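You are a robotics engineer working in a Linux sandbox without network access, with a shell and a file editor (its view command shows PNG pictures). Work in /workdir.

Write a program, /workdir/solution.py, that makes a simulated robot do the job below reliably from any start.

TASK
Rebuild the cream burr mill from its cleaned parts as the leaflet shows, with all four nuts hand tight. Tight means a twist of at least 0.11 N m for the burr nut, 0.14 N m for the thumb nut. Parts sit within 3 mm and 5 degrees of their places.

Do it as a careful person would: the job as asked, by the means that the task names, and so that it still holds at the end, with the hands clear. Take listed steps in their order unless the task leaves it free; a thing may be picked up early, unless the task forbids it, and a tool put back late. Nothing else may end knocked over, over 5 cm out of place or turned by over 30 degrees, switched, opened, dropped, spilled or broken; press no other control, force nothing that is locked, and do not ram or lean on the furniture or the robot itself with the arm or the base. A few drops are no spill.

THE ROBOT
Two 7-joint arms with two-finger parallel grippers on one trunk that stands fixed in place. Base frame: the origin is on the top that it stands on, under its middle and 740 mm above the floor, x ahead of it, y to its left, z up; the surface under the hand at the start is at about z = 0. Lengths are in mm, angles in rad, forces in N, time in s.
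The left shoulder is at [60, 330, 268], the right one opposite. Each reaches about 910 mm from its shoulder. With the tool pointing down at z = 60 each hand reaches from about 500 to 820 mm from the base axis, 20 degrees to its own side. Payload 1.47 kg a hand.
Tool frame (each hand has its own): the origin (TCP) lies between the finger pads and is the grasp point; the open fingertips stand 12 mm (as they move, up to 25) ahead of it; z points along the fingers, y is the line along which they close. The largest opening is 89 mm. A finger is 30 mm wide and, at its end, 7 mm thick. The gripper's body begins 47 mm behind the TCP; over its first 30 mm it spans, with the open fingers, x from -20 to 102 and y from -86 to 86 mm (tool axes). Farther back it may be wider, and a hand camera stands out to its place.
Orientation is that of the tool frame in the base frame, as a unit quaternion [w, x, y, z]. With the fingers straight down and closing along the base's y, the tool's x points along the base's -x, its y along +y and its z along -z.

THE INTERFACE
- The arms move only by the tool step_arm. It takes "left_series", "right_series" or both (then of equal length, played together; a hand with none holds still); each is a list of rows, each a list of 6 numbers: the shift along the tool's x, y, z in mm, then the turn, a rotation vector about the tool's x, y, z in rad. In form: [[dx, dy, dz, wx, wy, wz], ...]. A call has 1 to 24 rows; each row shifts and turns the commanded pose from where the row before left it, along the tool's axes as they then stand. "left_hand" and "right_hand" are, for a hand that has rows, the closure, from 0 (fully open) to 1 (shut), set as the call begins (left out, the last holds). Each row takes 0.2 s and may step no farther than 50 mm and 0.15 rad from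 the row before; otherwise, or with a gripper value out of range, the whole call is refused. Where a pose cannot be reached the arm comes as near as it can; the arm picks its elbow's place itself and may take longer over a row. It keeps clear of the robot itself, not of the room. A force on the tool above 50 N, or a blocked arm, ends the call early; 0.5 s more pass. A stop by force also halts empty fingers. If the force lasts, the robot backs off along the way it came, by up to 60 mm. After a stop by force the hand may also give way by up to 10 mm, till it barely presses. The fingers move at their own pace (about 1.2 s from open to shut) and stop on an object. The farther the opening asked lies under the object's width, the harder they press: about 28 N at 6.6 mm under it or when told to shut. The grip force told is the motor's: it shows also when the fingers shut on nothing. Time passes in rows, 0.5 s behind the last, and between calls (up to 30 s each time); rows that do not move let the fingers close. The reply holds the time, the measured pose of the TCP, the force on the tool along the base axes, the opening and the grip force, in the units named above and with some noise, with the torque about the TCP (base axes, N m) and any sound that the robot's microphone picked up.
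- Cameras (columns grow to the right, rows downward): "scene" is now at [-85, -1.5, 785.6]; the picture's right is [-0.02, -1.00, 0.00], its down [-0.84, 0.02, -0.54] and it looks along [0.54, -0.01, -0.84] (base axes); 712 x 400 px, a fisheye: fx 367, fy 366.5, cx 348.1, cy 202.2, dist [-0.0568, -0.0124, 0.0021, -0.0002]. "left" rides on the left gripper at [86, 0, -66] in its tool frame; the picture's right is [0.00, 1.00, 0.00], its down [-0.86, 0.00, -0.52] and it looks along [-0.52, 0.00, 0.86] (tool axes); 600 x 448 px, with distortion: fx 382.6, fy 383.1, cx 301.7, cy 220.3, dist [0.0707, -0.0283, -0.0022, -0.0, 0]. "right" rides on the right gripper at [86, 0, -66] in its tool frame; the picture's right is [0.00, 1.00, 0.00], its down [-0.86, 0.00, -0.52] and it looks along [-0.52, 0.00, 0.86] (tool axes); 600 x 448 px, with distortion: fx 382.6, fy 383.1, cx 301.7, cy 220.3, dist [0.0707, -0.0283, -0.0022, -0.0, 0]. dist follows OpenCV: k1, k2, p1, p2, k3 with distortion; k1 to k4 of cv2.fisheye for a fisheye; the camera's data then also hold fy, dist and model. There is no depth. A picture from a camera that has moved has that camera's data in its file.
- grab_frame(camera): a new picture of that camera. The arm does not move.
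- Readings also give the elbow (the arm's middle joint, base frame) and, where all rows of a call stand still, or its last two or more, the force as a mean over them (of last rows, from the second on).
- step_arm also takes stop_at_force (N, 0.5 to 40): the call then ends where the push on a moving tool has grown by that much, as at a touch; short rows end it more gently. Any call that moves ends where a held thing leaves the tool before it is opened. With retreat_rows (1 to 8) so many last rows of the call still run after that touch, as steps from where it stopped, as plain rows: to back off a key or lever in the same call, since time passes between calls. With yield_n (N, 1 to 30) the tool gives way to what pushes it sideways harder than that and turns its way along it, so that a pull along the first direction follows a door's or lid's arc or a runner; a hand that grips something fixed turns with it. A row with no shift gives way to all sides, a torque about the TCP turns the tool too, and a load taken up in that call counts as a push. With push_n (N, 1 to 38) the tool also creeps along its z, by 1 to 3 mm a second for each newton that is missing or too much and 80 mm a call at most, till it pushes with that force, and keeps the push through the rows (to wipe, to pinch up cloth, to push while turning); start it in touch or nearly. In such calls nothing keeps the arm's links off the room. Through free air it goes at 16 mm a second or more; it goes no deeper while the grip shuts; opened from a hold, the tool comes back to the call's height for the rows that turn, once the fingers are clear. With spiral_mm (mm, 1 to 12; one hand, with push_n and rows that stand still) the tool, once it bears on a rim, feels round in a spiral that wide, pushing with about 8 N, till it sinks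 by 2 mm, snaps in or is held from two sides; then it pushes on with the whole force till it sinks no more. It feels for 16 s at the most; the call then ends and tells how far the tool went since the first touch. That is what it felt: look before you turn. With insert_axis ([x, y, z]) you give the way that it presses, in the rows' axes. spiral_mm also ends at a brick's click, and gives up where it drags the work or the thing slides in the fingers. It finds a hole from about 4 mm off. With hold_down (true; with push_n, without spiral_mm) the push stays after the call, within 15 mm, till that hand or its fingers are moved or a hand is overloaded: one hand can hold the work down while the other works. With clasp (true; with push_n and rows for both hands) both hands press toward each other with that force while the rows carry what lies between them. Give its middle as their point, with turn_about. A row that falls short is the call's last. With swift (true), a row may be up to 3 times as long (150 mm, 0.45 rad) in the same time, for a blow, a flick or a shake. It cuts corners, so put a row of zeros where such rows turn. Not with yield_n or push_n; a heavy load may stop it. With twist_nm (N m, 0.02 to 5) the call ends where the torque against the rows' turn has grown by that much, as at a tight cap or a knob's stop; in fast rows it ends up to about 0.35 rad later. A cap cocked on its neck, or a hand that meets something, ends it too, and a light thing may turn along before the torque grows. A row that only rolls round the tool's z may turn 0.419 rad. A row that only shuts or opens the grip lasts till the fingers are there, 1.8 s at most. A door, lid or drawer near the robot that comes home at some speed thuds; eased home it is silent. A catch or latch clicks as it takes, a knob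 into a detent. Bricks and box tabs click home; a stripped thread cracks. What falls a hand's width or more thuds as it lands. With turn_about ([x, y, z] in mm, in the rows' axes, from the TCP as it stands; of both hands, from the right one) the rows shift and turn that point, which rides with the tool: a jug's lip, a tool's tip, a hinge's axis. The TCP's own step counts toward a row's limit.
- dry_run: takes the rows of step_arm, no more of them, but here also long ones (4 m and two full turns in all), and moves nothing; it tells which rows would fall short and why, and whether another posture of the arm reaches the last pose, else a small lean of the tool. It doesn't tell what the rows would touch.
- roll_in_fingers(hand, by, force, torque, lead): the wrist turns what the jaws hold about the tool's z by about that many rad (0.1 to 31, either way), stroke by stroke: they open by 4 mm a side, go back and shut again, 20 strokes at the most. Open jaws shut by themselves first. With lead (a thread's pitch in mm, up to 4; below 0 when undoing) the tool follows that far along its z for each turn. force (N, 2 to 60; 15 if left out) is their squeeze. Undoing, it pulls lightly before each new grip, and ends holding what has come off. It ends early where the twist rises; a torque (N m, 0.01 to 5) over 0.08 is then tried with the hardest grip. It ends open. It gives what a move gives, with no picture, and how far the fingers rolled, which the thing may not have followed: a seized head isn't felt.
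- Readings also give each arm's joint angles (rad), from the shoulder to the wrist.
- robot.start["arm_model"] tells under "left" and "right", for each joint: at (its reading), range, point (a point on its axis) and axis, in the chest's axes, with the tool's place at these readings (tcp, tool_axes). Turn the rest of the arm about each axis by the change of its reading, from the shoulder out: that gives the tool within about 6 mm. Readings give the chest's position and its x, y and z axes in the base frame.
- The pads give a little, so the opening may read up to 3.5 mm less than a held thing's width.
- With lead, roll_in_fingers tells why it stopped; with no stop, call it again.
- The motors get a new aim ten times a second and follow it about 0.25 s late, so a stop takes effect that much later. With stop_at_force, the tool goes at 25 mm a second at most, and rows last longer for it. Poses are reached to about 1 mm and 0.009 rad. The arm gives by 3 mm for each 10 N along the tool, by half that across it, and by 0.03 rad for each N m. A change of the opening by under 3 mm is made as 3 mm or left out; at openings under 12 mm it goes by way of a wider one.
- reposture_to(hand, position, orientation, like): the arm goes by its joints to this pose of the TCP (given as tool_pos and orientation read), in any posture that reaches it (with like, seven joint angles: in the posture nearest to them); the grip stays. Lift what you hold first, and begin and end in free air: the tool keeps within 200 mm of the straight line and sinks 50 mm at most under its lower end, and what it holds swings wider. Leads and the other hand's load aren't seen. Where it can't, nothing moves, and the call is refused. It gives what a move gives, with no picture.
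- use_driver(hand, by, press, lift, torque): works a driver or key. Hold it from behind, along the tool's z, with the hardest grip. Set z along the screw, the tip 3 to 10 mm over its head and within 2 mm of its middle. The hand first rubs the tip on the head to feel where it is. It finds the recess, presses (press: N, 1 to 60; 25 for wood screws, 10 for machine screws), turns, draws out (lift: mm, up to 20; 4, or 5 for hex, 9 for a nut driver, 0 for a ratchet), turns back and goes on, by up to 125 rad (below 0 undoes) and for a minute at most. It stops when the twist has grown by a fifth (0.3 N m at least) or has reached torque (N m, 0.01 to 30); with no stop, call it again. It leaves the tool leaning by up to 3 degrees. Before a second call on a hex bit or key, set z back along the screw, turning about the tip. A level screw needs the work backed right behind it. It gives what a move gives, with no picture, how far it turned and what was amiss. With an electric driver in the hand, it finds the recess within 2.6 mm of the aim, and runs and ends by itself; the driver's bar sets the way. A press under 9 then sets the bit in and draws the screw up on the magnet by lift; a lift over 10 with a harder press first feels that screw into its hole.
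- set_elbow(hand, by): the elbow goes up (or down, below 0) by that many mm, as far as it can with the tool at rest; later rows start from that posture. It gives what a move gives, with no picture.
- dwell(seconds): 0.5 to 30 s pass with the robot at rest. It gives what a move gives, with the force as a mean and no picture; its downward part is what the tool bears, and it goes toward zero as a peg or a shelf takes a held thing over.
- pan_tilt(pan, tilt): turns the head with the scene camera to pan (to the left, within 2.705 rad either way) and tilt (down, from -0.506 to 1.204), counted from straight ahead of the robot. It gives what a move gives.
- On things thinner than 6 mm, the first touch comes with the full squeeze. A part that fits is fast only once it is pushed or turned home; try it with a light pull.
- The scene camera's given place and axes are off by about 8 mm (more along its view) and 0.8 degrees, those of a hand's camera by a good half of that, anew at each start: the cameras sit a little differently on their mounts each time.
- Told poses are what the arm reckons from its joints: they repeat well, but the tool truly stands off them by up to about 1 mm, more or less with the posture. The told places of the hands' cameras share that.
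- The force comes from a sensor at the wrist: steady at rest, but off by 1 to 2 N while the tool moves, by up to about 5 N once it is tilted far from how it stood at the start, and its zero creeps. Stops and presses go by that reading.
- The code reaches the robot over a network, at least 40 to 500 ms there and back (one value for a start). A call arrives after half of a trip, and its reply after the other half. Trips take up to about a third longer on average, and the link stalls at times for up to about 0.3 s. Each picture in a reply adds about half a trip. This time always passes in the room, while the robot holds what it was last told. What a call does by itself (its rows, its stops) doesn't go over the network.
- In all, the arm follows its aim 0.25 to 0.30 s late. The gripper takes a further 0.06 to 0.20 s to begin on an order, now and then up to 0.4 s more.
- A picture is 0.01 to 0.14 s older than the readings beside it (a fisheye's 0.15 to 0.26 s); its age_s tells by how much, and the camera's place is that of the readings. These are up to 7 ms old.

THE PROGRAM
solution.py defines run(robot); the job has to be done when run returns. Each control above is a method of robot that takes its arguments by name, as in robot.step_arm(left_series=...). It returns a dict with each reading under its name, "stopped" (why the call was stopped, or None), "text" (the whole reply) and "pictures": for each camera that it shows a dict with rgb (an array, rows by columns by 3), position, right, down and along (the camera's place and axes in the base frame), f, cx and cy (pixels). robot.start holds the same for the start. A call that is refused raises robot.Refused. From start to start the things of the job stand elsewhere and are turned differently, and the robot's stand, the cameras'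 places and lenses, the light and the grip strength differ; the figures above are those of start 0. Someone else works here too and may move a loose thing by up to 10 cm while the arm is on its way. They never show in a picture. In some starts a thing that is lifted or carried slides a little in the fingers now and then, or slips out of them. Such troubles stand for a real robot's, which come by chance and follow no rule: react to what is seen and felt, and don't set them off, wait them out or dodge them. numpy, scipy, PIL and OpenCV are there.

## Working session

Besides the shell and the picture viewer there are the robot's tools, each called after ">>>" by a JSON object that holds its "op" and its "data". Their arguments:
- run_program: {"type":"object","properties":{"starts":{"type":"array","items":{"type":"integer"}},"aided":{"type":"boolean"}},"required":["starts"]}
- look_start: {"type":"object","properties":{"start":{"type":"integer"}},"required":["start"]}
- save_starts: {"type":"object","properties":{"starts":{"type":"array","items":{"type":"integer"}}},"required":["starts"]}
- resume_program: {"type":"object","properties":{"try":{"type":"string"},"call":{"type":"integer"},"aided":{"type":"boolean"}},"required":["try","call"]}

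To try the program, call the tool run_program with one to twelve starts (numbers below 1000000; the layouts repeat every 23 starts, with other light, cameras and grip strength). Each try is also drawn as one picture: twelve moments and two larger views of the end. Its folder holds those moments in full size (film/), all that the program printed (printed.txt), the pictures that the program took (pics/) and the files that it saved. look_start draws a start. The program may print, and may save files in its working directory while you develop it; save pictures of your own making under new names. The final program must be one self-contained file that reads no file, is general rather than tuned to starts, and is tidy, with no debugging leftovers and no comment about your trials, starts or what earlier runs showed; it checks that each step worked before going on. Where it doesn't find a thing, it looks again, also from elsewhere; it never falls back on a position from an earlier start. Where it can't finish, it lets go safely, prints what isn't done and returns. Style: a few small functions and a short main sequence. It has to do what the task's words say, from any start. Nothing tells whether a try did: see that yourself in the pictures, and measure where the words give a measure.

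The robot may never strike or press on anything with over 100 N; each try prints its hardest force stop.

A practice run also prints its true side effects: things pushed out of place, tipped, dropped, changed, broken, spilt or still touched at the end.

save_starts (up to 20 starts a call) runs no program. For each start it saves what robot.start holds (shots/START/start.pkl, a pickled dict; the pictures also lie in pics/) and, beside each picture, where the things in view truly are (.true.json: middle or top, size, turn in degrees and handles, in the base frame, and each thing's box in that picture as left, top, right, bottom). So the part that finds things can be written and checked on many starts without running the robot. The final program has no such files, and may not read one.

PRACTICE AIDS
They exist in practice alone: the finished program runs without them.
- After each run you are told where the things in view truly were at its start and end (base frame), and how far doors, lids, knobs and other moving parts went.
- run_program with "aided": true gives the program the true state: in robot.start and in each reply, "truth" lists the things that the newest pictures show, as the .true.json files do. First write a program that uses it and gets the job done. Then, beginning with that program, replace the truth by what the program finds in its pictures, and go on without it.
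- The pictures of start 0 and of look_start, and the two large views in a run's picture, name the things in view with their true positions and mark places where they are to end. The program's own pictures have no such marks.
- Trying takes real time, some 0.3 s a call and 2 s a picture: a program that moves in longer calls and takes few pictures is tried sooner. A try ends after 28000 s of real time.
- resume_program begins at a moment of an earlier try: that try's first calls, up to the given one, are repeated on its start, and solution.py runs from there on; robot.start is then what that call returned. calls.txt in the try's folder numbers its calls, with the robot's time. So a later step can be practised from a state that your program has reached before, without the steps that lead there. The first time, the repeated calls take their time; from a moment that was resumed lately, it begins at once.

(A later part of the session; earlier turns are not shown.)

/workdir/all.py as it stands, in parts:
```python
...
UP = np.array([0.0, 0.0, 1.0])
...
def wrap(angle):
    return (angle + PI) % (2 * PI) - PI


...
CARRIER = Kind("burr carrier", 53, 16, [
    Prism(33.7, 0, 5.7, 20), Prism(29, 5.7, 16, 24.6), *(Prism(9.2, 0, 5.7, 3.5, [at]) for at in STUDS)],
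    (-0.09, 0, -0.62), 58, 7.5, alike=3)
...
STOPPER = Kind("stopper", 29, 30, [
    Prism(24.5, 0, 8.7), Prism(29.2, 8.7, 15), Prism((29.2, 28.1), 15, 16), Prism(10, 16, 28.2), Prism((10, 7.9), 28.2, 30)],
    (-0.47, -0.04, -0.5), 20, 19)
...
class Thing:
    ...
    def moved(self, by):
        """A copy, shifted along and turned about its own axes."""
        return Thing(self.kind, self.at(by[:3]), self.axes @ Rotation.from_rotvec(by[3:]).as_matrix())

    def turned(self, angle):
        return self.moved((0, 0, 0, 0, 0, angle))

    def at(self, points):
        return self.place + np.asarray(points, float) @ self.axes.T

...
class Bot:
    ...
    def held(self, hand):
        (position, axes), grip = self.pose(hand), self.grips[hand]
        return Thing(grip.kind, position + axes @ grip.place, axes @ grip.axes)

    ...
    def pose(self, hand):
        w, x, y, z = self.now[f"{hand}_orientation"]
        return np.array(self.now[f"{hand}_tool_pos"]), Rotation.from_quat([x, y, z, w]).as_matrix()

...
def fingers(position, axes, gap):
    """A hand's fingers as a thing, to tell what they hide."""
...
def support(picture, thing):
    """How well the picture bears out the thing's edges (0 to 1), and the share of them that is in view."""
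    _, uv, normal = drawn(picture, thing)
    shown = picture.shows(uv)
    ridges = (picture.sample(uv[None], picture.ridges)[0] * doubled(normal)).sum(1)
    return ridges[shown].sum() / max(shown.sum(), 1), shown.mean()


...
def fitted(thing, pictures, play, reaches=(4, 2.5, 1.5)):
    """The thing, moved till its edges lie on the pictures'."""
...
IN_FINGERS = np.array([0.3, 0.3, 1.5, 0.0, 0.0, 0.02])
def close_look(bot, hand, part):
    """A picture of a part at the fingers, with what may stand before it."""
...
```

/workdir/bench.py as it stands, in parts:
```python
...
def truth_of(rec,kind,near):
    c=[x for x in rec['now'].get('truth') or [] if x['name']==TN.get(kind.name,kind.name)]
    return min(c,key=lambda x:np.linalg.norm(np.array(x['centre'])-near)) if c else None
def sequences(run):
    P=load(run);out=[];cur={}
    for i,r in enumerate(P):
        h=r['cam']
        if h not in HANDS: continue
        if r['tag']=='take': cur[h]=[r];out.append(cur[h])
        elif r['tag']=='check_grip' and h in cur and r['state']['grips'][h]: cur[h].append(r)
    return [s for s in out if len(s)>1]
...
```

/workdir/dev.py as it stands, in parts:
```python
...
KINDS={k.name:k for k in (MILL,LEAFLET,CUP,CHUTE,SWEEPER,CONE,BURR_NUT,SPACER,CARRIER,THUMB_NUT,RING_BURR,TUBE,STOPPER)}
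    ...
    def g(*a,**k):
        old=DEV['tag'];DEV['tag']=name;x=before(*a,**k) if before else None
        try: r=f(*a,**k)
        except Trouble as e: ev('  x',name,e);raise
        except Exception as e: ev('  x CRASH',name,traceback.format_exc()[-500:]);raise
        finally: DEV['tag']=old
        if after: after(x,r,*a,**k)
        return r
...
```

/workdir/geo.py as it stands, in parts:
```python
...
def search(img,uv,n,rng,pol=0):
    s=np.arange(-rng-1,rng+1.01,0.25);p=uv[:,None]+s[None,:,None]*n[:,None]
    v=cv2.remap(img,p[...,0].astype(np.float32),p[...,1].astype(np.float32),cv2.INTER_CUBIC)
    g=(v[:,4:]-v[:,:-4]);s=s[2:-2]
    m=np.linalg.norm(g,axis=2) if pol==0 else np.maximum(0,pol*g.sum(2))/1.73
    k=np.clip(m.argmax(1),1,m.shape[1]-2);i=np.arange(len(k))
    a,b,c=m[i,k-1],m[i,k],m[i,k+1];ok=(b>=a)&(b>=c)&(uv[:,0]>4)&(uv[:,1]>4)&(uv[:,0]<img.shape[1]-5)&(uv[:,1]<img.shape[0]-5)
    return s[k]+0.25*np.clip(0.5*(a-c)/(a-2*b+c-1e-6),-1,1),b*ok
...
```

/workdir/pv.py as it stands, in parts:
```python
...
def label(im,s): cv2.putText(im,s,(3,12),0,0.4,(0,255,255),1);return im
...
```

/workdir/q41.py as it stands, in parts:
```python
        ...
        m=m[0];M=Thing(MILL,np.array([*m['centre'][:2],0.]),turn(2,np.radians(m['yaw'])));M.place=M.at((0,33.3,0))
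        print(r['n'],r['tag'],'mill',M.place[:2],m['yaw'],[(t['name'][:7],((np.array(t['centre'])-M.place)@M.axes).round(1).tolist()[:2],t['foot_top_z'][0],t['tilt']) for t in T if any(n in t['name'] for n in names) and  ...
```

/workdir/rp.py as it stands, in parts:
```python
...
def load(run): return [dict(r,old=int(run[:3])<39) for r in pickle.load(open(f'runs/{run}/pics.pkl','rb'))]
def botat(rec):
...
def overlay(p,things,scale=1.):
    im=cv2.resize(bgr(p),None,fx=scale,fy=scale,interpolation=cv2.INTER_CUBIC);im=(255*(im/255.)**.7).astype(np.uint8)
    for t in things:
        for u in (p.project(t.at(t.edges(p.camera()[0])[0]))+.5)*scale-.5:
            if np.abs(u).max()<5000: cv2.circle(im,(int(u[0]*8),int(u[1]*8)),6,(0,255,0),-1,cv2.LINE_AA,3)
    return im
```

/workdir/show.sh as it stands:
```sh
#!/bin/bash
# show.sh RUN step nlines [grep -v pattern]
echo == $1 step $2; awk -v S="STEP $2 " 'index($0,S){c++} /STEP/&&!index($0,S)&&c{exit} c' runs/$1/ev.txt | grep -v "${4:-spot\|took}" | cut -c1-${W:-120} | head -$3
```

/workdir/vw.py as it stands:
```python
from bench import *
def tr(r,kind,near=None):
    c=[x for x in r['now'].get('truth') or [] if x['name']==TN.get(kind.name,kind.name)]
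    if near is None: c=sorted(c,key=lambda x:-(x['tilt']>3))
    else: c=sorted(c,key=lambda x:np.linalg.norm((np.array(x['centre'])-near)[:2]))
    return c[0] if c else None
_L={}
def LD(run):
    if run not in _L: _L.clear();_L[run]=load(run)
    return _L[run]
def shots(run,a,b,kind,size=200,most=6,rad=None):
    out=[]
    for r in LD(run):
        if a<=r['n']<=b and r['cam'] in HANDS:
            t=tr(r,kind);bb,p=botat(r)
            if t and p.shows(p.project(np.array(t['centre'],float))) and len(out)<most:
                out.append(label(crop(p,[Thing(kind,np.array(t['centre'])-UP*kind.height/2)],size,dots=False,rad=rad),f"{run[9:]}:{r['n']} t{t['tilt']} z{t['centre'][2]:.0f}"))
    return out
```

```bash
cd /workdir && cat > q46.py <<'E'
import re,ast,glob,numpy as np,collections
from bisect import bisect
rows=[]
for f in sorted(glob.glob('runs/04[0123]_*/log.txt')):
    steps=[(int(l.split()[0]),l.split()[3][:5]) for l in open(f[:-7]+'ev.txt') if ' STEP ' in l]
    prev=None
    for l in open(f):
        m=re.search(r"\} \[([^]]*)\] F \[([^]]*)\]",l)
        if not m: continue
        p=np.array(m[1].split(),float);t=float(l.split()[1]);n=int(l.split()[0])
        if 'spiral_mm' in l:
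            k=steps[bisect([s[0] for s in steps],n-1)-1][1]
            w=re.search(r"first touch: (\[[^]]*\])",l)
            why=l.split('hand): ')[-1].strip()[:28] if 'hand): ' in l else '-'
            rows.append((k,f[5:-8],n,prev[0][2],(p-prev[0]).round(1),w and w[1],round(t-prev[1],1),re.search(r"spiral_mm': (\d+)",l)[1],m[2],why))
        prev=p,t
print(len(rows),collections.Counter((r[0],r[-1]) for r in rows))
for r in sorted(rows,key=lambda r:r[0]):
    if r[6]>7.5 or np.hypot(*r[4][:2])>2.5 or 'sank' not in r[-1]: print(*r)
E
python q46.py; grep -h "twist_nm" runs/04[0123]_*/log.txt | grep -o "hand): .*" | cut -c1-70 | sort | uniq -c
```

```text
170 Counter({('space', 'it sank and bears again, or '): 51, ('thumb', 'it sank and bears again, or '): 34, ('burr', 'it sank and bears again, or '): 21, ('cone', 'it sank and bears again, or '): 21, ('sweep', 'it sank and bears again, or '): 14, ('dosin', 'it sank and bears again, or '): 9, ('burr', '-'): 7, ('dosin', '-'): 4, ('chute', 'it sank and bears again, or '): 3, ('thumb', '-'): 2, ('space', '-'): 1, ('cone', '-'): 1, ('sweep', '-'): 1, ('chute', '-'): 1})
burr 040_start17 404 184.6 [ -1.   -0.7 -16.6] [-1.2, 0.8, -0.8] 18.6 3 10.2 -1.5  4.1 -
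burr 040_start18 266 198.4 [ 0.   0.6 -2.4] [-0.3, 0.3, -0.3] 8.0 3  1.3 -1.2 -2.  it sank and bears again, or 
burr 040_start21 401 185.4 [ -1.    0.  -17.9] [-0.5, 0.1, -4.1] 18.6 3 -0.1 -1.2  7.2 -
burr 042_start10 393 173.6 [-1.  -0.1 -5. ] [-0.5, 0.9, -1.4] 9.4 3 -0.2  0.3  0.5 it sank and bears again, or 
burr 042_start11 586 183.2 [ -0.2   0.5 -15.3] [0.4, 0.1, -1.6] 18.6 3 -1.1 -1.1  8.4 -
burr 042_start15 279 198.9 [-1.   0.5 -3.2] [-0.6, 1.2, -3.3] 9.8 3  1.9 -4.3 -3.  it sank and bears again, or 
burr 042_start15 456 184.4 [  0.3  -0.4 -16.5] [-0.5, 0.2, -1.0] 12.7 3  0.2 -0.8  0.6 it sank and bears again, or 
burr 042_start7 406 183.3 [  0.9  -0.4 -15.7] [-0.5, -0.9, -4.1] 9.2 3 -0.7  0.8 -0.1 it sank and bears again, or 
burr 042_start9 466 198.5 [-0.5 -0.3 -2.5] [-0.1, -0.4, -0.5] 8.0 3  1.3  1.3 -0.5 it sank and bears again, or 
burr 042_start9 725 182.8 [ -0.5  -0.8 -14.5] [0.4, -0.8, -0.3] 18.1 3 -0.7  0.7  8.1 -
burr 043_start22 469 186.2 [ 3.1 -6.7 -8. ] [6.6, 4.2, -7.8] 7.0 3 0.6 0.2 0.8 it sank and bears again, or 
burr 043_start22 480 185.7 [ 1.   9.2 -0.9] [-9.0, 1.1, -0.7] 5.7 3 -2.3 -1.1  8.6 -
burr 043_start22 482 184.9 [ 3.1 -0.7 -9.4] [0.6, 2.8, -9.4] 8.7 5 -0.1 -0.5  0.9 it sank and bears again, or 
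burr 043_start23 515 184.6 [  0.4   0.1 -16.4] [-0.1, 0.1, -0.9] 19.0 3  5.8 -8.1  8.6 -
burr 043_start36 442 191.2 [ 0.5 -1.  -8.9] [-1.9, -0.8, -8.6] 8.5 3 0.2 0.8 0.5 it sank and bears again, or 
burr 043_start38 476 173.4 [-0.4 -0.1 -6.1] [-0.4, -0.1, -2.3] 17.9 3 -12.7  -2.2   8.8 -
chute 040_start14 158 128.8 [  0.5  -1.2 -15.9] [-1.1, -0.1, -1.7] 13.0 3 -0.5  0.1  0.3 it sank and bears again, or 
chute 042_start7 136 134.3 [ -0.1  -0.7 -22.1] [-0.7, -0.2, -2.1] 19.8 3 -4.9 -0.4 11.7 -
chute 043_start7 139 132.4 [  0.9  -0.5 -21.7] [-0.7, -1.3, -1.1] 10.3 3 0.3 0.8 0.6 it sank and bears again, or 
cone 040_start17 187 181.8 [  2.    0.8 -18.1] [1.7, -1.6, -1.3] 22.0 3 4.8 9.8 6.3 -
cone 040_start20 178 185.0 [ -0.1   1.5 -20.1] [0.9, 0.5, -0.1] 8.0 3 -0.6  0.4  0.2 it sank and bears again, or 
cone 042_start10 187 194.8 [  0.3   0.9 -31.8] [0.9, -0.1, -1.5] 12.5 3  1.1 -0.9 -0.1 it sank and bears again, or 
cone 042_start11 331 194.1 [  0.1   1.  -30.1] [0.2, -0.1, 0.0] 9.8 3 -0.3  0.8  0.7 it sank and bears again, or 
cone 042_start4 224 182.5 [  0.2  -0.3 -19.5] [0.3, -0.4, -1.6] 10.8 3 1.7 1.2 0.9 it sank and bears again, or 
cone 043_start25 226 195.0 [  0.    0.7 -30.9] [0.5, 0.2, -0.9] 15.0 3  2.9 -3.9 -0.9 it sank and bears again, or 
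cone 043_start3 198 194.1 [  0.5  -0.2 -30.5] [-0.3, -0.4, -0.7] 9.5 3 -0.2  0.4  0.3 it sank and bears again, or 
cone 043_start38 256 182.8 [ -1.2   0.1 -19.6] [-0.8, 0.8, -1.1] 8.4 3  2.1 -1.6 -0.8 it sank and bears again, or 
cone 043_start7 192 194.9 [ 0.  -0.8 -8.6] [-1.1, -0.1, -8.5] 8.5 3 -0.4 -0.7 -0.3 it sank and bears again, or 
cone 043_start8 258 182.7 [ -0.5  -0.6 -19.1] [-0.2, -0.7, -0.8] 8.0 3  0.7  0.7 -0.3 it sank and bears again, or 
dosin 040_start14 101 78.7 [-2.3 -0.6 -5.3] [-0.5, 2.3, -1.8] 17.5 3  3.  -5.8  8.4 -
dosin 040_start16 89 78.8 [ 1.1  1.  -7.5] [-1.0, -1.0, -7.2] 17.5 3 -0.2  1.5  8.1 -
dosin 040_start17 89 80.5 [-3.4 -1.5 -6.6] [-2.4, 3.1, -5.6] 11.9 3 0.4 0.1 0.7 it sank and bears again, or 
dosin 040_start21 86 78.0 [-2.2 -0.2 -3.4] [-2.3, 0.9, -3.2] 11.7 3 1.4 0.2 1.6 it sank and bears again, or 
dosin 042_start10 89 80.2 [ 2.2 -2.3 -4.9] [-1.9, -2.4, -5.2] 3.6 3 -0.1  0.3  0.8 it sank and bears again, or 
dosin 042_start22 108 79.3 [-2.6 -2.3 -3.9] [1.3, -2.4, -3.7] 7.3 3 -0.5 -0.2  1.1 it sank and bears again, or 
dosin 042_start3 99 78.1 [ 3.4  0.6 -3.1] [0.3, -3.3, 0.0] 8.5 3 -0.3 -0.1  0.5 it sank and bears again, or 
dosin 042_start8 88 78.3 [-1.8  0.8 -4.9] [-2.8, -0.2, -1.5] 17.8 3  1.9 -1.4  7.5 -
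dosin 042_start9 268 79.0 [-1.3 -0.1 -5.7] [-0.9, -1.2, -5.3] 17.3 3  1.4 -2.4  8.9 -
dosin 043_start22 108 78.0 [-1.3  3.3 -2. ] [-3.9, -1.4, 1.2] 11.2 3 -0.1 -1.1  1.6 it sank and bears again, or 
dosin 043_start7 96 77.4 [-2.8 -2.8 -3.7] [-3.2, 1.9, -0.8] 10.9 3 -0.1  0.   0.7 it sank and bears again, or 
dosin 043_start8 135 78.6 [ 0.  -2.6 -4.9] [0.9, -1.7, -1.3] 15.3 3 0.6 0.  0.4 it sank and bears again, or 
dosin 043_start9 239 79.5 [ 0.1  0.7 -5.1] [-0.6, -0.1, -5.1] 11.8 3  0.8 -1.1  1.2 it sank and bears again, or 
space 040_start13 362 184.7 [ -1.3   2.6 -33.8] [2.1, 0.9, -3.1] 20.7 3 0.  1.4 0.7 -
space 040_start18 447 185.5 [  0.4  -0.1 -35.2] [0.5, 0.2, -4.1] 19.1 3 -0.9 -0.2  0.8 it sank and bears again, or 
space 040_start20 289 186.5 [ -2.2  -2.9 -11.3] [-3.5, 2.0, -11.1] 7.4 3  0.4 -1.2  0.6 it sank and bears again, or 
space 040_start20 291 175.2 [-0.3  0.1 -5.3] [-0.1, 0.1, -5.5] 8.3 3 -0.2 -0.6 -0.3 it sank and bears again, or 
space 040_start20 358 184.4 [  0.   -1.1 -31. ] [-0.8, 0.4, -0.2] 8.9 3 -0.6 -1.2  0.5 it sank and bears again, or 
space 042_start11 467 158.7 [ 0.7 -0.2 -5.3] [0.4, -0.8, -0.6] 7.9 3  0.2 -0.5  0.9 it sank and bears again, or 
space 042_start15 362 166.9 [  0.3   0.9 -14.9] [1.0, 0.4, -1.6] 12.1 3 1.1 0.3 0.5 it sank and bears again, or 
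space 042_start5 596 172.8 [ -0.2   0.1 -21.4] [0.1, 0.1, -1.9] 9.5 3  0.3 -0.7  0.1 it sank and bears again, or 
space 042_start7 310 173.8 [  0.    1.6 -21.9] [1.4, 0.6, -2.3] 15.0 3 -0.6  1.1  0.7 it sank and bears again, or 
space 042_start7 375 185.1 [  0.7   0.7 -32.5] [0.6, 0.2, -1.1] 10.8 3 -1.1 -0.4  0.8 it sank and bears again, or 
space 042_start9 667 188.8 [  2.8  -0.6 -34.1] [0.6, 1.1, -24.6] 6.4 3 -0.1 -0.5  1.  it sank and bears again, or 
space 043_start23 481 167.3 [ -0.2   0.7 -16.7] [-0.4, 0.6, -3.1] 12.9 3 -0.5 -0.2  1.2 it sank and bears again, or 
space 043_start24 445 186.3 [ -0.8  -0.7 -31.6] [-0.5, 0.5, -0.2] 8.3 3 -0.1 -1.9 -0.6 it sank and bears again, or 
space 043_start36 376 185.2 [  0.8  -0.7 -33. ] [-0.9, -0.5, -1.1] 10.9 3 0.5 1.  0.  it sank and bears again, or 
space 043_start36 412 185.0 [ -0.8   0.1 -31.3] [0.1, 0.9, -0.7] 9.1 3  0.5 -0.3 -0.4 it sank and bears again, or 
space 043_start39 324 186.2 [  1.2  -2.7 -10.1] [-2.6, 1.4, -9.8] 6.1 3 0.7 0.3 0.6 it sank and bears again, or 
space 043_start7 305 182.6 [ -0.8   2.4 -31.9] [2.0, 1.5, -3.1] 19.4 3 -0.6 -0.2  0.4 it sank and bears again, or 
space 043_start7 419 185.6 [ -0.6   0.7 -33.5] [0.1, 1.1, -1.8] 10.5 3  1.3 -0.2 -1.1 it sank and bears again, or 
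space 043_start9 611 188.0 [  3.5  -0.6 -33.2] [1.7, 2.5, -33.3] 5.8 3  0.  -0.3  0.8 it sank and bears again, or 
sweep 040_start17 155 193.7 [ -0.7   0.7 -36.6] [0.4, 0.6, -0.8] 9.1 3  0.8 -1.   1.1 it sank and bears again, or 
sweep 040_start20 146 202.5 [ -0.9   1.4 -44.5] [1.0, 0.8, -0.2] 22.1 3 -8.8 -3.8  8.1 -
sweep 042_start11 205 194.5 [  0.4  -0.1 -37.7] [0.0, -0.4, -0.5] 11.5 3 1.6 0.3 0.7 it sank and bears again, or 
sweep 042_start7 164 200.9 [  0.2  -0.8 -44.5] [-0.3, -0.8, -0.3] 10.4 3 -0.6  1.1 -0.7 it sank and bears again, or 
sweep 043_start39 170 201.7 [ -0.7  -1.1 -44.7] [-0.8, 1.2, -0.3] 10.8 3 -0.1  0.   0.4 it sank and bears again, or 
thumb 040_start17 582 197.8 [ 0.5  0.3 -8.6] [0.1, -0.1, -2.3] 10.0 3  0.9 -0.1  0.5 it sank and bears again, or 
thumb 040_start19 419 197.5 [ 0.4  0.3 -9.4] [-0.2, 0.7, -3.1] 10.8 3 2.  0.8 0.4 it sank and bears again, or 
thumb 040_start20 495 199.1 [ 2.6 -2.2 -9.3] [-2.4, -2.6, -9.2] 6.4 3  0.9 -0.9  0.1 it sank and bears again, or 
thumb 040_start21 433 197.3 [-0.7  0.6 -6.6] [0.0, 0.3, -0.6] 9.2 3 0.3 0.4 0.  it sank and bears again, or 
thumb 042_start10 423 197.1 [-1.9  0.  -7.4] [0.0, 1.3, -1.8] 10.3 3 0.1 1.3 0.6 it sank and bears again, or 
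thumb 042_start14 563 197.6 [ -0.3   0.4 -10.2] [0.3, 0.6, -4.0] 14.4 3 1.7 0.  0.6 it sank and bears again, or 
thumb 042_start5 659 197.5 [-0.7  0.5 -8. ] [0.4, -0.4, -1.6] 9.1 3 -1.5 -0.6  0.3 it sank and bears again, or 
thumb 042_start6 580 197.5 [-0.1  0.8 -8.8] [0.2, 0.9, -2.1] 12.5 3 0.2 0.1 0.4 it sank and bears again, or 
thumb 043_start22 643 194.7 [ 1.5 -0.2 -2.4] [0.0, 1.6, -2.2] 9.8 3 -0.1 -0.3  0.7 it sank and bears again, or 
thumb 043_start22 978 194.8 [ 2.  -2.4 -3.7] [2.1, 1.9, -3.6] 17.5 3 -1.6  2.2  9.  -
thumb 043_start23 625 197.5 [-0.4  0.4 -9.8] [0.0, -0.6, -2.5] 11.6 3  1.1 -1.   0.  it sank and bears again, or 
thumb 043_start24 821 197.5 [ 0.7 -0.4 -7.3] [0.0, -0.3, -1.3] 8.2 3  0.6  0.  -0.5 it sank and bears again, or 
thumb 043_start39 611 197.5 [ 0.9  0.  -9.9] [-0.3, -0.1, -3.5] 12.2 3 -0.2 -0.5  0.1 it sank and bears again, or 
thumb 043_start7 484 196.4 [  4.2   2.7 -11.5] [4.1, -3.6, -6.1] 18.1 3 -10.1   4.    7.7 -
     14 hand): the arm was blocked (forearm on something outside)
    385 hand): the torque grew by the amount asked
```

```bash
cd /workdir && W=150 ./show.sh 043_start25 1 40 xxx; W=150 ./show.sh 043_start25 14 30;  W=150 ./show.sh 043_start35 14 70; W=150 ./show.sh 043_start8 14 30
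```

```text
== 043_start25 step 1
99 STEP 1 chute t=162 real=190
99  take left pitch 0.0 cost 0.2 [543.9 -62.4]
103   spot 0.5 e(0.1,1.0,0.0) y-0.0 0.74/1.00 c0.96
105   spot 0.4 e(-0.3,1.0,0.0) y-0.1 0.75/1.00 c0.86
108   spot 0.2 e(-0.1,0.9,0.0) y-0.2 0.72/1.00 c0.49
110   spot 2.1 e(-2.0,1.1,-1.0) y0.1 0.47/0.42 c0.29
111  took 21.8 26.0 [-1.9 -0.6  0.4]
120   grip [ 0.1 -0.1 -3.2] t0 e(1.9,-1.1,-4.4) y0.5 0.44/0.43
120   mill [-0.4  0.   0. ] e(-2.6,0.0,0.0) y0.3 0.52/0.33 seat [0. 0. 0.]
123   grip [0. 0. 0.] t0 e(2.3,-1.8,-3.7) y-0.0 0.40/0.42
123   x locate the mill is not where it was
124   x fit the mill is not where it was
124   x carry_out the mill is not where it was
130   lower -3.9023569063378716 F [ 0.5 -0.3  0.4]
132 STEP 1 chute t=220 real=251
132  take left pitch 0.0 cost 0.0 [450.   0.]
140   exam chute -> chute 2.9 e(-0.9,-0.1,-0.0) y-0.4 0.73/1.00
141   spot 0.3 e(-0.9,-0.5,-0.0) y-0.4 0.75/1.00 c0.89
143   spot 0.4 e(-0.5,-0.2,-0.0) y-0.4 0.75/1.00 c0.76
146   spot 0.3 e(-0.3,-0.5,-0.0) y-0.3 0.71/1.00 c0.51
148   spot 0.4 e(-0.5,-0.8,-0.0) y0.5 0.74/0.43 c0.42
149  took 21.8 21.9 [-0.5 -0.3  0.7]
154   grip [ 0.  0. -0.] t1 e(0.1,-0.9,1.1) y0.3 TILT1 0.63/0.42
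154   mill [ 0.5 -0.2  0. ] e(-2.1,-0.3,0.0) y0.3 0.59/0.33 seat [0. 0. 0.]
157   grip [0. 0. 0.] t0 e(-0.6,-0.3,-0.3) y0.3 0.61/0.43
157   mill [-0.1  0.1  0. ] e(-2.2,-0.2,0.0) y0.4 0.45/0.34 seat [0. 0. 0.]
161   lower [  0.8 -77.8  75.9] F [ 0.4 -0.3  0.7]
164   seat chute [ 0.5 -0.8 -0.4] t3 0.50/1.00 0.45/1.00 true e(-1.8,0.3,2.5) y0.4 TILT2
== 043_start25 step 14
756 STEP 14 stopper t=1221 real=1804
756  take right pitch 0.0 cost 0.3 [328.  175.3]
776   grip [0. 0. 0.] t0 e(-1.3,-0.1,0.3) 0.56/0.63
776   mill [-0.1  0.2  0. ] e(-1.9,-0.0,0.0) y0.6 0.66/0.38 seat [ 2.5  1.  -0.1]
778   grip [0. 0. 0.] t0 e(-1.7,0.3,-0.2) 0.53/0.63
778   mill [-0.  0.  0.] e(-1.9,-0.0,0.0) y0.6 0.66/0.40 seat [ 2.4  1.  -0.1]
783   grip [0. 0. 0.] t0 e(-1.3,0.4,1.4) TILT3 0.37/0.62
784   lower [ -2.5   1.8 222.9] F [-0.8  0.   1. ]
789    seen [-0.3  0.3  4.1] t1 e(-1.8,-0.6,-0.4) TILT1 0.62/0.76
795    seen [0.1 0.1 1.2] t2 e(-1.4,0.2,0.7) TILT2 0.57/0.79
795   pressed 18.4 F [0.  0.3 0.1]
797   seat stopp [2.3 1.3 0.7] t2 0.58/0.91 0.53/0.91 true e(-3.8,-0.9,-0.4) TILT2
797   x put_aside it has slipped out of the fingers
797   x put_aside it has slipped out of the fingers
800 TRUTH [('burr mill', [0.0, 171.0], 0), ('dosing cup', [14.0, 66.0], 0), ('chute', [74.0, 110.0], 2), ('sweeper wheel', [125.0, 139.0], 0), ('cone 
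800 END real=1908 cpu=71 rss=272
== 043_start35 step 14
684 STEP 14 stopper t=1333 real=1899
684  take left pitch 0.55 cost 0.8 [149.2 252.9]
701 ! step_arm heard: thud | stopped in row 3 (left hand): the held thing left the tool
701   x set_down the arm did not keep to its way (stopped in row 3 (left hand): the held thing left the tool; the commanded pose is now the measured o
701   x carry_out the arm did not keep to its way (stopped in row 3 (left hand): the held thing left the tool; the commanded pose is now the measured 
710 found 2 [('stopper', 'e(-1.3,-1.3,0.0)')]
710 STEP 14 stopper t=1381 real=1939
710  take right pitch 0.0 cost 0.4 [311.7 275.7]
722   exam stopper -> stopper 1.3 e(-0.9,-0.1,0.0) 0.48/1.00
738   grip [-2.  -1.9 -1.1] t3 e(0.6,-0.5,6.6) TILT2 0.31/0.64
738   mill [-0.4 -1.9  0. ] e(-0.4,-0.6,0.0) y0.1 0.63/0.43 seat [-0.2  0.3  0. ]
740   grip [0. 0. 0.] t0 e(1.2,0.0,8.4) TILT5 0.30/0.64
740   mill [-0.1 -0.   0. ] e(-0.5,-0.6,0.0) y0.1 0.63/0.45 seat [-0.2  0.4  0.1]
745   grip [0. 0. 0.] t1 e(0.8,-0.1,9.4) TILT8 0.25/0.64
747   x dip_in it has caught on the rim
749   grip [-0.1 -0.1 -8.2] t0 e(0.0,-0.1,1.0) TILT8 0.38/0.70
749   mill [ 0.2 -0.2  0. ] e(-0.3,-0.8,0.0) y0.1 0.63/0.45 seat [-2.2 -1.8  0. ]
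751   grip [0. 0. 0.] t0 e(0.1,-0.1,0.6) TILT8 0.36/0.70
751   mill [-0.2  0.1  0. ] e(-0.5,-0.7,0.0) y0.1 0.59/0.43 seat [-2.1 -2.  -0.1]
756   grip [0. 0. 0.] t0 e(0.2,-0.8,2.2) TILT10 0.31/0.70
758   x dip_in it has caught on the rim
760   grip [0. 0. 0.] t0 e(0.2,-0.1,3.0) TILT10 0.29/0.70
760   mill [-0.4 -0.3  0. ] e(-0.9,-1.0,0.0) y0.1 0.64/0.45 seat [-0.4 -0.9  0. ]
762   grip [0. 0. 0.] t0 e(0.0,-0.5,1.8) TILT10 0.28/0.70
762   mill [0.1 0.2 0. ] e(-0.7,-0.7,0.0) y0.1 0.62/0.47 seat [-0.4 -1.1 -0. ]
768   grip [0. 0. 0.] t0 e(0.4,-0.8,1.8) TILT8 0.31/0.69
769   lower [  0.2   0.1 219.6] F [ 0.3  0.7 -1.3]
774    seen [-0.2  1.3  3.5] t7 e(-0.1,0.2,4.1) TILT8 0.58/0.78
777 ! step_arm stopped in row 3 (right hand): the held thing left the tool
779    seen [-0.5  1.8  2.7] t5 e(-0.4,-0.3,2.3) TILT6 0.59/0.80
784    seen [-0.2  1.7  3. ] t5 e(-0.1,-0.4,2.6) TILT6 0.60/0.78
789    seen [0.  1.6 3. ] t6 e(0.1,-0.5,2.6) TILT6 0.59/0.78
789   x press_home it does not go home
790   x fit it does not go home
790   x carry_out it does not go home
790 STEP 14 stopper t=1528 real=2261
792   mill [ 0.  -0.3  0. ] e(-0.7,-1.0,0.0) y0.1 0.70/0.43 seat [-0.7  0.6  0.1]
801    seen [0.1 0.1 2.7] t6 e(-0.0,-0.6,2.4) TILT6 0.60/0.78
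806 ! step_arm stopped in row 3 (right hand): the held thing left the tool
807    seen [0.1 0.5 3.3] t5 e(-0.0,-0.1,3.0) TILT6 0.58/0.74
811 ! step_arm stopped in row 3 (right hand): the held thing left the tool
812    seen [0.2 0.5 3.2] t6 e(0.0,-0.1,3.0) TILT6 0.58/0.72
817 ! step_arm stopped in row 3 (right hand): the held thing left the tool
819    seen [0.3 0.6 2.9] t6 e(0.2,-0.1,2.6) TILT6 0.60/0.77
819   x press_home it does not go home
820   x fit it does not go home
820   x carry_out it does not go home
820 STEP 14 stopper t=1582 real=2406
823   mill [ 0.2 -0.   0. ] e(-0.5,-1.0,0.0) y0.1 0.66/0.44 seat [-0.7  0.7  0.1]
833    seen [ 0.  -0.2  2.8] t6 e(-0.0,0.2,2.5) TILT7 0.59/0.78
837 ! step_arm stopped in row 3 (right hand): the held thing left the tool
838    seen [0.2 0.4 2.4] t6 e(0.1,-0.3,2.1) TILT7 0.60/0.76
841 ! step_arm stopped in row 3 (right hand): the held thing left the tool
843    seen [0.1 0.2 3.4] t6 e(0.0,-0.4,3.1) TILT7 0.59/0.77
847 ! step_arm stopped in row 3 (right hand): the held thing left the tool
849    seen [0.3 0.5 2.7] t6 e(0.3,-0.1,2.3) TILT7 0.59/0.77
849   x press_home it does not go home
850   x fit it does not go home
850   x carry_out it does not go home
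899 found 12 []
934 found 20 []
990 found 35 []
1017 found 41 []
1017 survey 41 pics, missing ['stopper']
1017 STEP 14 stopper t=1943 real=2790
1023   mill [0.1 2.2 0. ] e(-0.7,0.5,0.0) y0.4 0.69/0.32 seat [-0.3  0.9  0.2]
1033    seen [0.3 0.8 3.1] t5 e(0.5,2.1,2.9) TILT6 0.62/0.80
1038    seen [0.5 0.4 3. ] t5 e(0.7,1.7,2.8) TILT6 0.61/0.78
1042 ! step_arm stopped in row 4 (left hand): the held thing left the tool
1044    seen [-0.3  0.  -0. ] t0 e(-0.1,1.4,-0.3) 0.62/0.81
== 043_start8 step 14
1042 STEP 14 stopper t=2054 real=2693
1042  take left pitch 0.0 cost 0.3 [  71.7 -142.7]
1065 ! step_arm heard: thud | stopped in row 5 (left hand): the held thing left the tool
1065   x fit the arm did not keep to its way (stopped in row 5 (left hand): the held thing left the tool; the commanded pose is now the measured one)
1065   x carry_out the arm did not keep to its way (stopped in row 5 (left hand): the held thing left the tool; the commanded pose is now the measured
1082 found 4 [('stopper*2', 'e(-0.8,-0.2,15.0) y-9.5 TILT145')]
1082 STEP 14 stopper t=2129 real=2748
1082  take left pitch 0.3 cost 0.4 [373.6   0.9]
1093   exam stopper*2 -> stopper*2 1.2 e(-0.7,1.1,15.0) y-8.8 TILT145 0.32/1.00
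1111   lower -1.9846231900750695 F [-3.4  0.8  1. ]
1113  take right pitch 0.0 cost 0.3 [342.5 -47.5]
1125   exam stopper -> stopper 21.9 e(-1.8,-0.8,0.0) 0.58/1.00
1126   x take it stands otherwise than it seemed
1126  take right pitch 0.0 cost 0.0 [331.7 -66.9]
1133   exam stopper -> stopper 0.5 e(-1.9,-0.6,0.0) 0.60/1.00
1153   grip [0. 0. 0.] t0 e(0.0,-0.0,5.3) TILT2 0.21/0.63
1153   mill [0. 0. 0.] e(-0.2,-1.1,0.0) y0.5 0.66/0.37 seat [ 0.8 -0.5 -0.1]
1155   grip [ 0.  0. -0.] t0 e(-0.5,0.3,4.5) TILT2 0.21/0.64
1155   mill [-0.   0.1  0. ] e(-0.2,-1.0,0.0) y0.5 0.69/0.36 seat [ 0.8 -0.5 -0.1]
1160   grip [-1.4 -4.  -2.6] t7 e(-1.2,-3.0,4.1) TILT6 0.43/0.63
1163   lower [ -2.4  -2.8 224.3] F [-0.1  0.3  0.6]
1168    seen [-0.6 -1.7  4.1] t6 e(-1.1,-3.3,3.5) TILT6 0.51/0.77
1173    seen [-0.3  0.2 -0.5] t0 e(-0.7,-1.4,-1.1) 0.52/0.80
1173   pressed 17.6 F [ 0.1 -1.   0.2]
1175   seat stopp [ 0.3 -0.6 -0.1] t0 0.51/0.93 0.51/0.92 true e(-1.2,-1.1,-0.4)
1175   x put_aside it has slipped out of the fingers
1175   x put_aside it has slipped out of the fingers
1180 TRUTH [('burr mill', [0.0, 171.0], 0), ('dosing cup', [14.0, 66.0], 0), ('chute', [74.0, 110.0], 2), ('sweeper wheel', [125.0, 139.0], 0), ('cone
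1180 END real=2954 cpu=119 rss=345
```

```bash
cd /workdir && cat > q47.py <<'E'
from vw import *
out=[]
for run,n,kind in (('043_start35',738,STOPPER),('043_start8',1153,STOPPER),('043_start22',463,CARRIER)):
    P=LD(run);r=min(P,key=lambda r:abs(r['n']-n));b,_=botat(r);h=r['cam'];part=b.held(h);p=close_look(b,h,part)
    t=tr(r,kind,part.middle);print(run,r['n'],t['centre'],t['foot_top_z'],t['tilt'],t['yaw'],part.middle,np.degrees(part.yaw))
    for drop in np.arange(-4.5,11,1.5):
        f=fitted(part.moved((0,0,-drop,0,0,0)),[p],IN_FINGERS,(2.5,1.5));g=fitted(part.moved((0,0,-drop,0,0,0)),[p],np.array([1,1,1.5,.04,.04,.05]),(4,2.5,1.5))
        print('  ',drop,round(support(p,f)[0],2),(f.place-part.place).round(1),'| free',round(support(p,g)[0],2),(g.middle-part.middle).round(1),np.degrees(g.tilt).round(1),np.degrees(g.yaw-part.yaw).round(1))
    tt=replace(part,place=part.place+np.array(t['centre'])-part.middle) if kind is STOPPER else part
    out.append(label(overlay(p,[tt],2)[300:896,250:950].copy(),run+str(n)))
cv2.imwrite('v/a.png',np.hstack(out))
E
python q47.py; W=150 ./show.sh 043_start22 8 40 xxx
```

```text
043_start35 738 [464.0, 127.0, 264.0] [247.0, 281.0] 2 27.0 [466.6 128.4 269.7] -138.98835401280203
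   -4.5 0.16 [-0.   0.   3.7] | free 0.16 [-0.1  0.1  3.9] 0.7 -0.0
   -3.0 0.16 [-0.1 -0.   3.5] | free 0.23 [-0.6 -0.9 -0.4] 4.7 0.1
   -1.5 0.22 [-0.1 -0.   0.9] | free 0.31 [-0.3 -1.1 -0.8] 1.7 0.0
   0.0 0.23 [-0.2 -0.1  0.5] | free 0.31 [-0.5 -1.2 -1.2] 1.6 0.0
   1.5 0.18 [ 0.1 -0.  -1.8] | free 0.31 [-0.7 -1.3 -1.5] 1.5 0.0
   3.0 0.17 [-0.1 -0.1 -3.2] | free 0.3 [-0.4 -0.3 -3.7] 2.1 0.0
   4.5 0.2 [-0.1  0.  -4.3] | free 0.21 [-0.3 -0.  -5.1] 1.3 -0.0
   6.0 0.13 [-0.1  0.  -5.9] | free 0.23 [-0.6 -0.1 -5.7] 1.8 -0.0
   7.5 0.14 [ 0.1  0.  -7.9] | free 0.15 [ 0.2  0.  -7.7] 0.8 -0.0
   9.0 0.13 [-0.  -0.1 -8.3] | free 0.15 [-0.1 -0.2 -8.3] 1.1 -0.0
   10.5 0.08 [  0.   -0.1 -10.1] | free 0.14 [-0.5 -0.4 -9.3] 0.6 -0.0
043_start8 1153 [264.0, 251.0, 265.0] [249.0, 282.0] 2 179.0 [264.  250.9 269.3] -108.41911371541504
   -4.5 0.15 [-0.2 -0.1  5.1] | free 0.15 [-0.1  0.1  3.4] 1.7 -0.0
   -3.0 0.16 [ 0.  -0.   2.1] | free 0.19 [ 0.1 -0.4  0.9] 1.1 -0.0
   -1.5 0.18 [ 0.1 -0.   0.6] | free 0.31 [0.  0.5 1. ] 2.1 -0.0
   0.0 0.3 [-0.1 -0.1 -1.2] | free 0.29 [-0.   0.1  0. ] 1.4 -0.0
   1.5 0.32 [-0.2 -0.3 -1.8] | free 0.55 [-0.3 -1.1 -4. ] 2.2 0.0
   3.0 0.32 [-0.2 -0.6 -3. ] | free 0.55 [-0.4 -1.2 -4.1] 2.1 0.0
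   4.5 0.26 [ 0.1 -0.1 -4. ] | free 0.52 [-0.3 -1.2 -4.3] 1.6 0.0
   6.0 0.17 [ 0. -0. -7.] | free 0.27 [ 0.2  0.1 -5.3] 2.9 -0.0
   7.5 0.18 [-0.1 -0.1 -7.8] | free 0.2 [-0.2 -0.5 -8.2] 0.4 0.0
   9.0 0.18 [-0.1 -0.1 -8. ] | free 0.21 [-0.2 -0.7 -8.7] 0.2 -0.0
   10.5 0.09 [ -0.2   0.1 -10.4] | free 0.22 [-0.3 -1.  -9.4] 0.5 -0.0
043_start22 463 [145.0, -199.0, 202.0] [194.0, 211.0] 0 81.0 [ 155.5 -200.4  202.8] 89.56875253906482
   -4.5 0.13 [-0.1 -0.1  4.7] | free 0.16 [-0.5 -0.2  5. ] 1.1 -0.3
   -3.0 0.12 [ 0.1 -0.1  2.9] | free 0.17 [ 0.2 -0.4  2.9] 1.2 -0.7
   -1.5 0.23 [-0.2 -0.1  1.1] | free 0.32 [-0.8 -0.1  1.2] 1.6 -0.4
   0.0 0.31 [ 0.  -0.2 -0.5] | free 0.32 [-0.  -0.3 -0.5] 0.3 -0.6
   1.5 0.31 [ 0.  -0.2 -0.7] | free 0.32 [ 0.1 -0.3 -0.7] 0.4 -0.6
   3.0 0.21 [ 0.1 -0.2 -2.1] | free 0.22 [ 0.5 -0.2 -2.4] 0.4 -0.3
   4.5 0.16 [ 0.1 -0.1 -4.7] | free 0.19 [-0.4 -0.2 -4.7] 1.4 -0.7
   6.0 0.13 [-0.1 -0.  -5.4] | free 0.19 [-0.3 -0.1 -4.9] 1.6 -0.6
   7.5 0.08 [ 0.1 -0.  -7. ] | free 0.11 [ 0.3 -0.2 -7.9] 1.8 -0.7
   9.0 0.09 [ 0.   0.  -8.9] | free 0.11 [ 0.  -0.1 -9.4] 1.9 0.4
   10.5 0.09 [  0.2  -0.1 -10.7] | free 0.11 [ 0.3 -0.2 -9.9] 1.9 0.4
== 043_start22 step 8
441 STEP 8 burr carrier t=847 real=946
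441  take left pitch 0.0 cost 0.1 [172.7 -41.4]
447   spot 2.0 e(-0.6,0.9,0.0) y0.4 0.56/1.00 c0.89
449   spot 0.4 e(-0.3,0.6,0.0) y0.5 0.51/1.00 c0.67
452   spot 0.2 e(-0.5,0.6,0.0) y0.4 0.47/0.92 c0.52
454   spot 0.4 e(-0.3,1.3,-0.0) y0.4 0.45/0.70 c0.43
455  took 58.0 27.4 [-0.3 -0.1  0.4]
463   grip [0. 0. 0.] t0 e(1.6,-1.4,0.8) y8.6 0.22/0.68
463   mill [-0.9 -0.5  0. ] e(0.6,-0.1,0.0) y0.1 0.68/0.54 seat [0. 0. 0.]
466   grip [0. 0. 0.] t0 e(1.5,-1.0,1.0) y9.0 0.26/0.68
466   mill [0.3 0.1 0. ] e(0.8,0.0,0.0) y0.1 0.65/0.55 seat [0. 0. 0.]
468   lower [ -0.3  -0.1 158.1] F [0.3 0.2 1. ]
470   lower [  2.9  -6.4 150.2] F [0.6 0.1 0.3]
472   lower [  2.8  -6.4 150. ] F [0.4 0.  0.8]
473   grip [0. 0. 0.] t1 e(1.9,-2.3,-0.0) y10.0 TILT1 0.23/0.68
473   x sink it does not go in
475   grip [0. 0. 0.] t1 e(2.1,-0.9,0.2) y10.0 TILT1 0.25/0.68
475   mill [-0.4  0.3  0. ] e(0.4,0.3,0.0) y0.1 0.61/0.55 seat [0. 0. 0.]
477   grip [ 0.  0. -0.] t0 e(1.7,-1.9,-0.3) y10.1 0.23/0.68
477   mill [-0.  -0.1  0. ] e(0.4,0.2,0.0) y0.1 0.61/0.55 seat [0. 0. 0.]
479   lower [ -0.5  -0.3 157.6] F [-0.1  0.1  0.8]
481   lower [  1.    7.5 156.8] F [ 0.1 -0.1  0.9]
483   lower [  3.6   4.6 147.7] F [-0.1  0.   0.7]
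484   grip [0. 0. 0.] t5 e(1.5,-1.4,3.7) y11.2 TILT5 0.18/0.65
487   seat burr  [ 0.8  0.7 -0.1] t2 0.18/1.00 0.16/1.00 true e(6.1,-4.9,-3.4) y10.1 TILT5
```

```bash
cd /workdir && ls runs | cut -c1-3 | uniq -c | tail -14; du -sh runs; df -h /workdir | tail -1; cat > q48.py <<'E'
# collects first-check_grip pictures with the true in-hand change
from vw import *
import glob,os
out=[]
for run in sorted(os.path.basename(x) for x in glob.glob('runs/04[0123]_*')+glob.glob('runs/039_*')):
    try: S=sequences(run)
    except Exception as e: print(run,e);continue
    for s in S:
        h=s[0]['cam'];k=KINDS[s[1]['state']['grips'][h][0]]
        if k.fallen: continue
        L=[]
        for r in s[:2]:
            p,a=pose(r,h);t=truth_of(r,k,p)
            if t: L.append(((np.array(t['centre'])-p)@a,t,p,a))
        if len(L)<2: continue
        r=dict(s[1]);r['now']={k:v for k,v in r['now'].items() if k!='truth'}
        out.append(dict(run=run,rec=r,change=L[1][0]-L[0][0],t=L[1][1],t0=L[0][1],a0=L[0][3],a1=L[1][3]))
print(len(out));pickle.dump(out,open('/tmp/grips.pkl','wb'))
for o in out:
    if np.abs(o['change']).max()>1.9 or o['t']['tilt']>1: print(o['run'],o['rec']['n'],o['t']['name'],o['change'].round(1),o['t']['tilt'])
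E
python q48.py; ls -la /tmp/grips.pkl
```

```text
      1 030
      1 031
      1 032
      1 033
      1 034
      1 035
      1 036
      1 037
     12 038
      3 039
     12 040
     12 041
     12 042
     12 043
9.2G	runs
/dev/vda        252G   12G   71G  14% /
040_start5 [Errno 2] No such file or directory: 'runs/040_start5/pics.pkl'
0
-rw-r--r-- 1 agent agent 5 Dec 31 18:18 /tmp/grips.pkl
```

```bash
cd /workdir && sed -i "s/if r\['tag'\]=='take':/if r['tag'] in('take','spotted'):/" bench.py && python q48.py; ls -la /tmp/grips.pkl
```

```text
040_start5 [Errno 2] No such file or directory: 'runs/040_start5/pics.pkl'
469
040_start14 150 chute [1.4 0.  2.3] 1
040_start15 228 chute [-1.1 -0.4 -0.2] 87
040_start15 267 chute [-0.8  0.1 -0.9] 87
040_start16 82 dosing cup [-2.2  0.6 -0.2] 1
040_start20 79 dosing cup [ 0.3  2.6 -0.1] 0
042_start14 747 bean tube [ 1.2  0.9 20.2] 1
042_start15 103 dosing cup [ 0.1  0.3 10.3] 0
042_start22 325 spacer [-0.9 -0.1  3.5] 1
042_start6 164 chute [0.2 0.8 2.5] 2
042_start6 821 bean tube [-1.1  0.1  6.4] 1
042_start7 128 chute [ 0.5 -0.2  1.8] 2
043_start22 431 spacer [2.2 0.4 0.4] 0
043_start24 692 spacer [ 1.5  0.7 -0.2] 180
043_start35 118 chute [ 0.3 -0.6  1.9] 3
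043_start35 359 spacer [ 2.4  0.8 -0.2] 0
043_start35 738 bean tube stopper [-3.5 -0.1  5.7] 2
043_start36 435 burr carrier [-1.4 -0.2  5.6] 0
043_start38 500 thumb nut [1.6 0.  2.7] 1
043_start8 1153 bean tube stopper [-1.  -0.   4.3] 2
043_start9 860 thumb nut [ 0.4 -1.   2.1] 1
-rw-r--r-- 1 agent agent 158177251 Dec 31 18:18 /tmp/grips.pkl
```

```bash
cd /workdir && cat > q49.py <<'E'
# per picture: all candidate fits with supports, cached for quick rule trials
from vw import *
import multiprocessing as mp
G=pickle.load(open('/tmp/grips.pkl','rb'))
def one(i):
    o=G[i];r=o['rec'];b,_=botat(r);h=r['cam'];part=b.held(h);p=close_look(b,h,part)
    ax=p.fingers.axes;pin,pads=ax[:,1]@part.axes,UP*(part.kind.tips+part.kind.height)/2
    side=np.abs(ax[:,0]@part.axes)
    play=IN_FINGERS+0.03*np.r_[0,0,0,np.abs(pin)]
    C=[]
    def add(tag,t): C.append((tag,support(p,t)[0],(t.middle-part.middle)@ax,np.degrees(t.tilt),np.degrees(wrap(t.yaw-part.yaw))))
    add('unm',fitted(part,[p],0.2*IN_FINGERS,(1.5,1.5)))
    drops=np.arange(-4.5,max(part.kind.height-part.kind.tips,10),1.5)
    for d in drops:
        m=part.moved((0,0,-d,0,0,0))
        add('slid',fitted(m,[p],IN_FINGERS,(2.5,1.5)))
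        add('free',fitted(m,[p],np.array([1,1,1.5,.04,.04,.05]),(4,2.5,1.5)))
    for a in np.r_[-6:0,1:7]*0.05:
        if part.kind.radius>20: add('tip',fitted(part.moved(np.r_[np.cross(pads,pin),pin]*a),[p],play,(2.5,1.5,1.5)))
        if part.kind is CARRIER: add('spin',fitted(part.turned(a),[p],np.array([1,1,1.5,0,0,.03]),(4,2.5,1.5)))
    te=(np.array(o['t']['centre'])-part.at((0,9*(part.kind is CARRIER),part.kind.height/2)))@ax
    ye=np.degrees(wrap((np.radians(o['t']['yaw'])-part.yaw)*part.kind.alike)/part.kind.alike)
    return dict(run=o['run'],n=r['n'],kind=part.kind.name,change=o['change'],te=te,ye=ye,tilt=o['t']['tilt'],C=C)
if __name__=='__main__':
    with mp.Pool(2) as P: R=P.map(one,range(len(G)),8)
    pickle.dump(R,open('/tmp/cands.pkl','wb'))
E
time OMP_NUM_THREADS=1 python q49.py; cat > q50.py <<'E'
import pickle,numpy as np
np.set_printoptions(precision=1,suppress=True,linewidth=200)
R=[r for r in pickle.load(open('/tmp/cands.pkl','rb')) if r['tilt']<30]
def best(r,tag): return max((c for c in r['C'] if c[0]==tag),key=lambda c:c[1],default=None)
for r in R:
    u=best(r,'unm');f=best(r,'free');s=best(r,'slid');sp=best(r,'spin')
    if np.abs(r['change']).max()>1.9 or (f[1]>1.35*u[1]+0.03 and np.abs(f[2]).max()>2.5) or sp and (abs(r['ye'])>2 or sp[1]>1.2*u[1]):
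        print(r['run'],r['n'],r['kind'][:7],'chg',r['change'],'te',r['te'],'t',r['tilt'],'| unm %.2f'%u[1],'slid %.2f'%s[1],s[2],'free %.2f'%f[1],f[2],'%.0f'%f[3],('spin %.2f %.0f true %.0f'%(sp[1],sp[4],r['ye']) if sp else ''))
E
python q50.py
```

```text
040_start13 667 bean tu chg [-0.4 -0.6  0.4] te [0.7 0.  0.4] t 0 | unm 0.21 slid 0.42 [ 0.3  0.5 -3. ] free 0.47 [ 0.6  0.5 -2.7] 1 
040_start14 150 chute chg [1.4 0.  2.3] te [2.  0.  2.3] t 1 | unm 0.28 slid 0.70 [ 0.  -0.   1.7] free 0.76 [ 0.3 -0.1  1.4] 1 
040_start16 82 dosing  chg [-2.2  0.6 -0.2] te [-0.1  0.8 -0.2] t 1 | unm 0.45 slid 0.51 [0.1 0.1 0.9] free 0.55 [0.2 0.2 0.5] 1 
040_start16 438 burr ca chg [-0.3  1.5 -0.4] te [ 1.8  0.7 -0.4] t 0 | unm 0.26 slid 0.35 [ 0.1 -0.4  0.2] free 0.36 [ 0.  -0.5  0.4] 0 spin 0.35 0 true -1
040_start20 79 dosing  chg [ 0.3  2.6 -0.1] te [-0.2  1.  -0.1] t 0 | unm 0.49 slid 0.64 [-0.2 -0.4  0.5] free 0.66 [-0.5 -0.5  0.8] 0 
040_start20 722 bean tu chg [-0.3 -0.2  0.8] te [ 0.7 -0.2  0.8] t 0 | unm 0.30 slid 0.50 [ 0.1  0.1 -1.4] free 0.55 [ 0.8  0.1 -2.7] 1 
042_start14 747 bean tu chg [ 1.2  0.9 20.2] te [ 2.3 -0.  20.2] t 1 | unm 0.13 slid 0.39 [ 0.2  0.2 22.7] free 0.48 [ 1.3  0.1 20.7] 1 
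042_start15 103 dosing  chg [ 0.1  0.3 10.3] te [ 1.2  0.2 10.3] t 0 | unm 0.03 slid 0.52 [ 0.1 -0.7 10.2] free 0.60 [ 0.6 -1.   9.8] 0 
042_start22 325 spacer chg [-0.9 -0.1  3.5] te [-0.5  0.9  3.5] t 1 | unm -0.10 slid 0.58 [-0.1  0.1  4. ] free 0.58 [0.2 0.2 3.6] 1 
042_start3 1229 bean tu chg [ 0.7 -0.3 -0.1] te [ 0.6 -0.2 -0.1] t 0 | unm 0.36 slid 0.44 [ 0.5  0.1 -2.7] free 0.52 [ 0.6  0.1 -3. ] 0 
042_start6 164 chute chg [0.2 0.8 2.5] te [ 1.7 -0.1  2.5] t 2 | unm 0.20 slid 0.59 [ 0.  -0.   2.3] free 0.66 [ 0.6 -0.1  1.8] 1 
042_start6 821 bean tu chg [-1.1  0.1  6.4] te [ 1.2 -0.1  6.4] t 1 | unm 0.08 slid 0.40 [0.1 0.2 5.8] free 0.44 [0.6 0.1 3.3] 0 
043_start22 431 spacer chg [2.2 0.4 0.4] te [1.8 0.8 0.4] t 0 | unm 0.63 slid 0.64 [ 0.  -0.   0.1] free 0.65 [ 0.1 -0.1 -0.1] 1 
043_start22 463 burr ca chg [0.4 0.6 0.7] te [1.5 1.4 0.8] t 0 | unm 0.28 slid 0.31 [-0.  -0.2  0.7] free 0.32 [-0.1 -0.3  0.7] 0 spin 0.36 -8 true -9
043_start35 359 spacer chg [ 2.4  0.8 -0.2] te [ 1.7  0.7 -0.2] t 0 | unm 0.61 slid 0.67 [ 0.   0.1 -0. ] free 0.69 [ 0.5  0.2 -0.5] 1 
043_start35 738 stopper chg [-3.5 -0.1  5.7] te [-2.8 -0.6  5.7] t 2 | unm 0.18 slid 0.23 [-0.2 -0.1 -0.5] free 0.31 [-1.3  0.5  1.5] 2 
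043_start36 435 burr ca chg [-1.4 -0.2  5.6] te [-14.4   7.7   5.6] t 0 | unm 0.08 slid 0.32 [-0.2  0.   7.2] free 0.34 [-0.2  0.1  7. ] 0 spin 0.15 15 true -3
043_start38 500 thumb n chg [1.6 0.  2.7] te [ 1.2 -0.6  2.2] t 1 | unm 0.04 slid 0.62 [-0.1  0.   2.8] free 0.62 [-0.5 -0.   3.2] 1 
043_start8 1153 stopper chg [-1.  -0.   4.3] te [ 0.1 -0.   4.3] t 2 | unm 0.24 slid 0.32 [-0.6 -0.1  3. ] free 0.55 [-1.2 -0.   4.1] 2 
043_start9 860 thumb n chg [ 0.4 -1.   2.1] te [-0.1  0.2  1.6] t 1 | unm 0.47 slid 0.49 [-0.1  0.1  0.2] free 0.56 [-0.8  0.3  1. ] 0 
043_start9 1345 bean tu chg [0.9 0.1 0.1] te [1.7 0.3 0.1] t 0 | unm 0.35 slid 0.40 [ 0.5  0.1 -1.9] free 0.52 [ 1.2  0.2 -3.2] 0 
real	0m48.849s
user	1m33.606s
sys	0m1.401s
```

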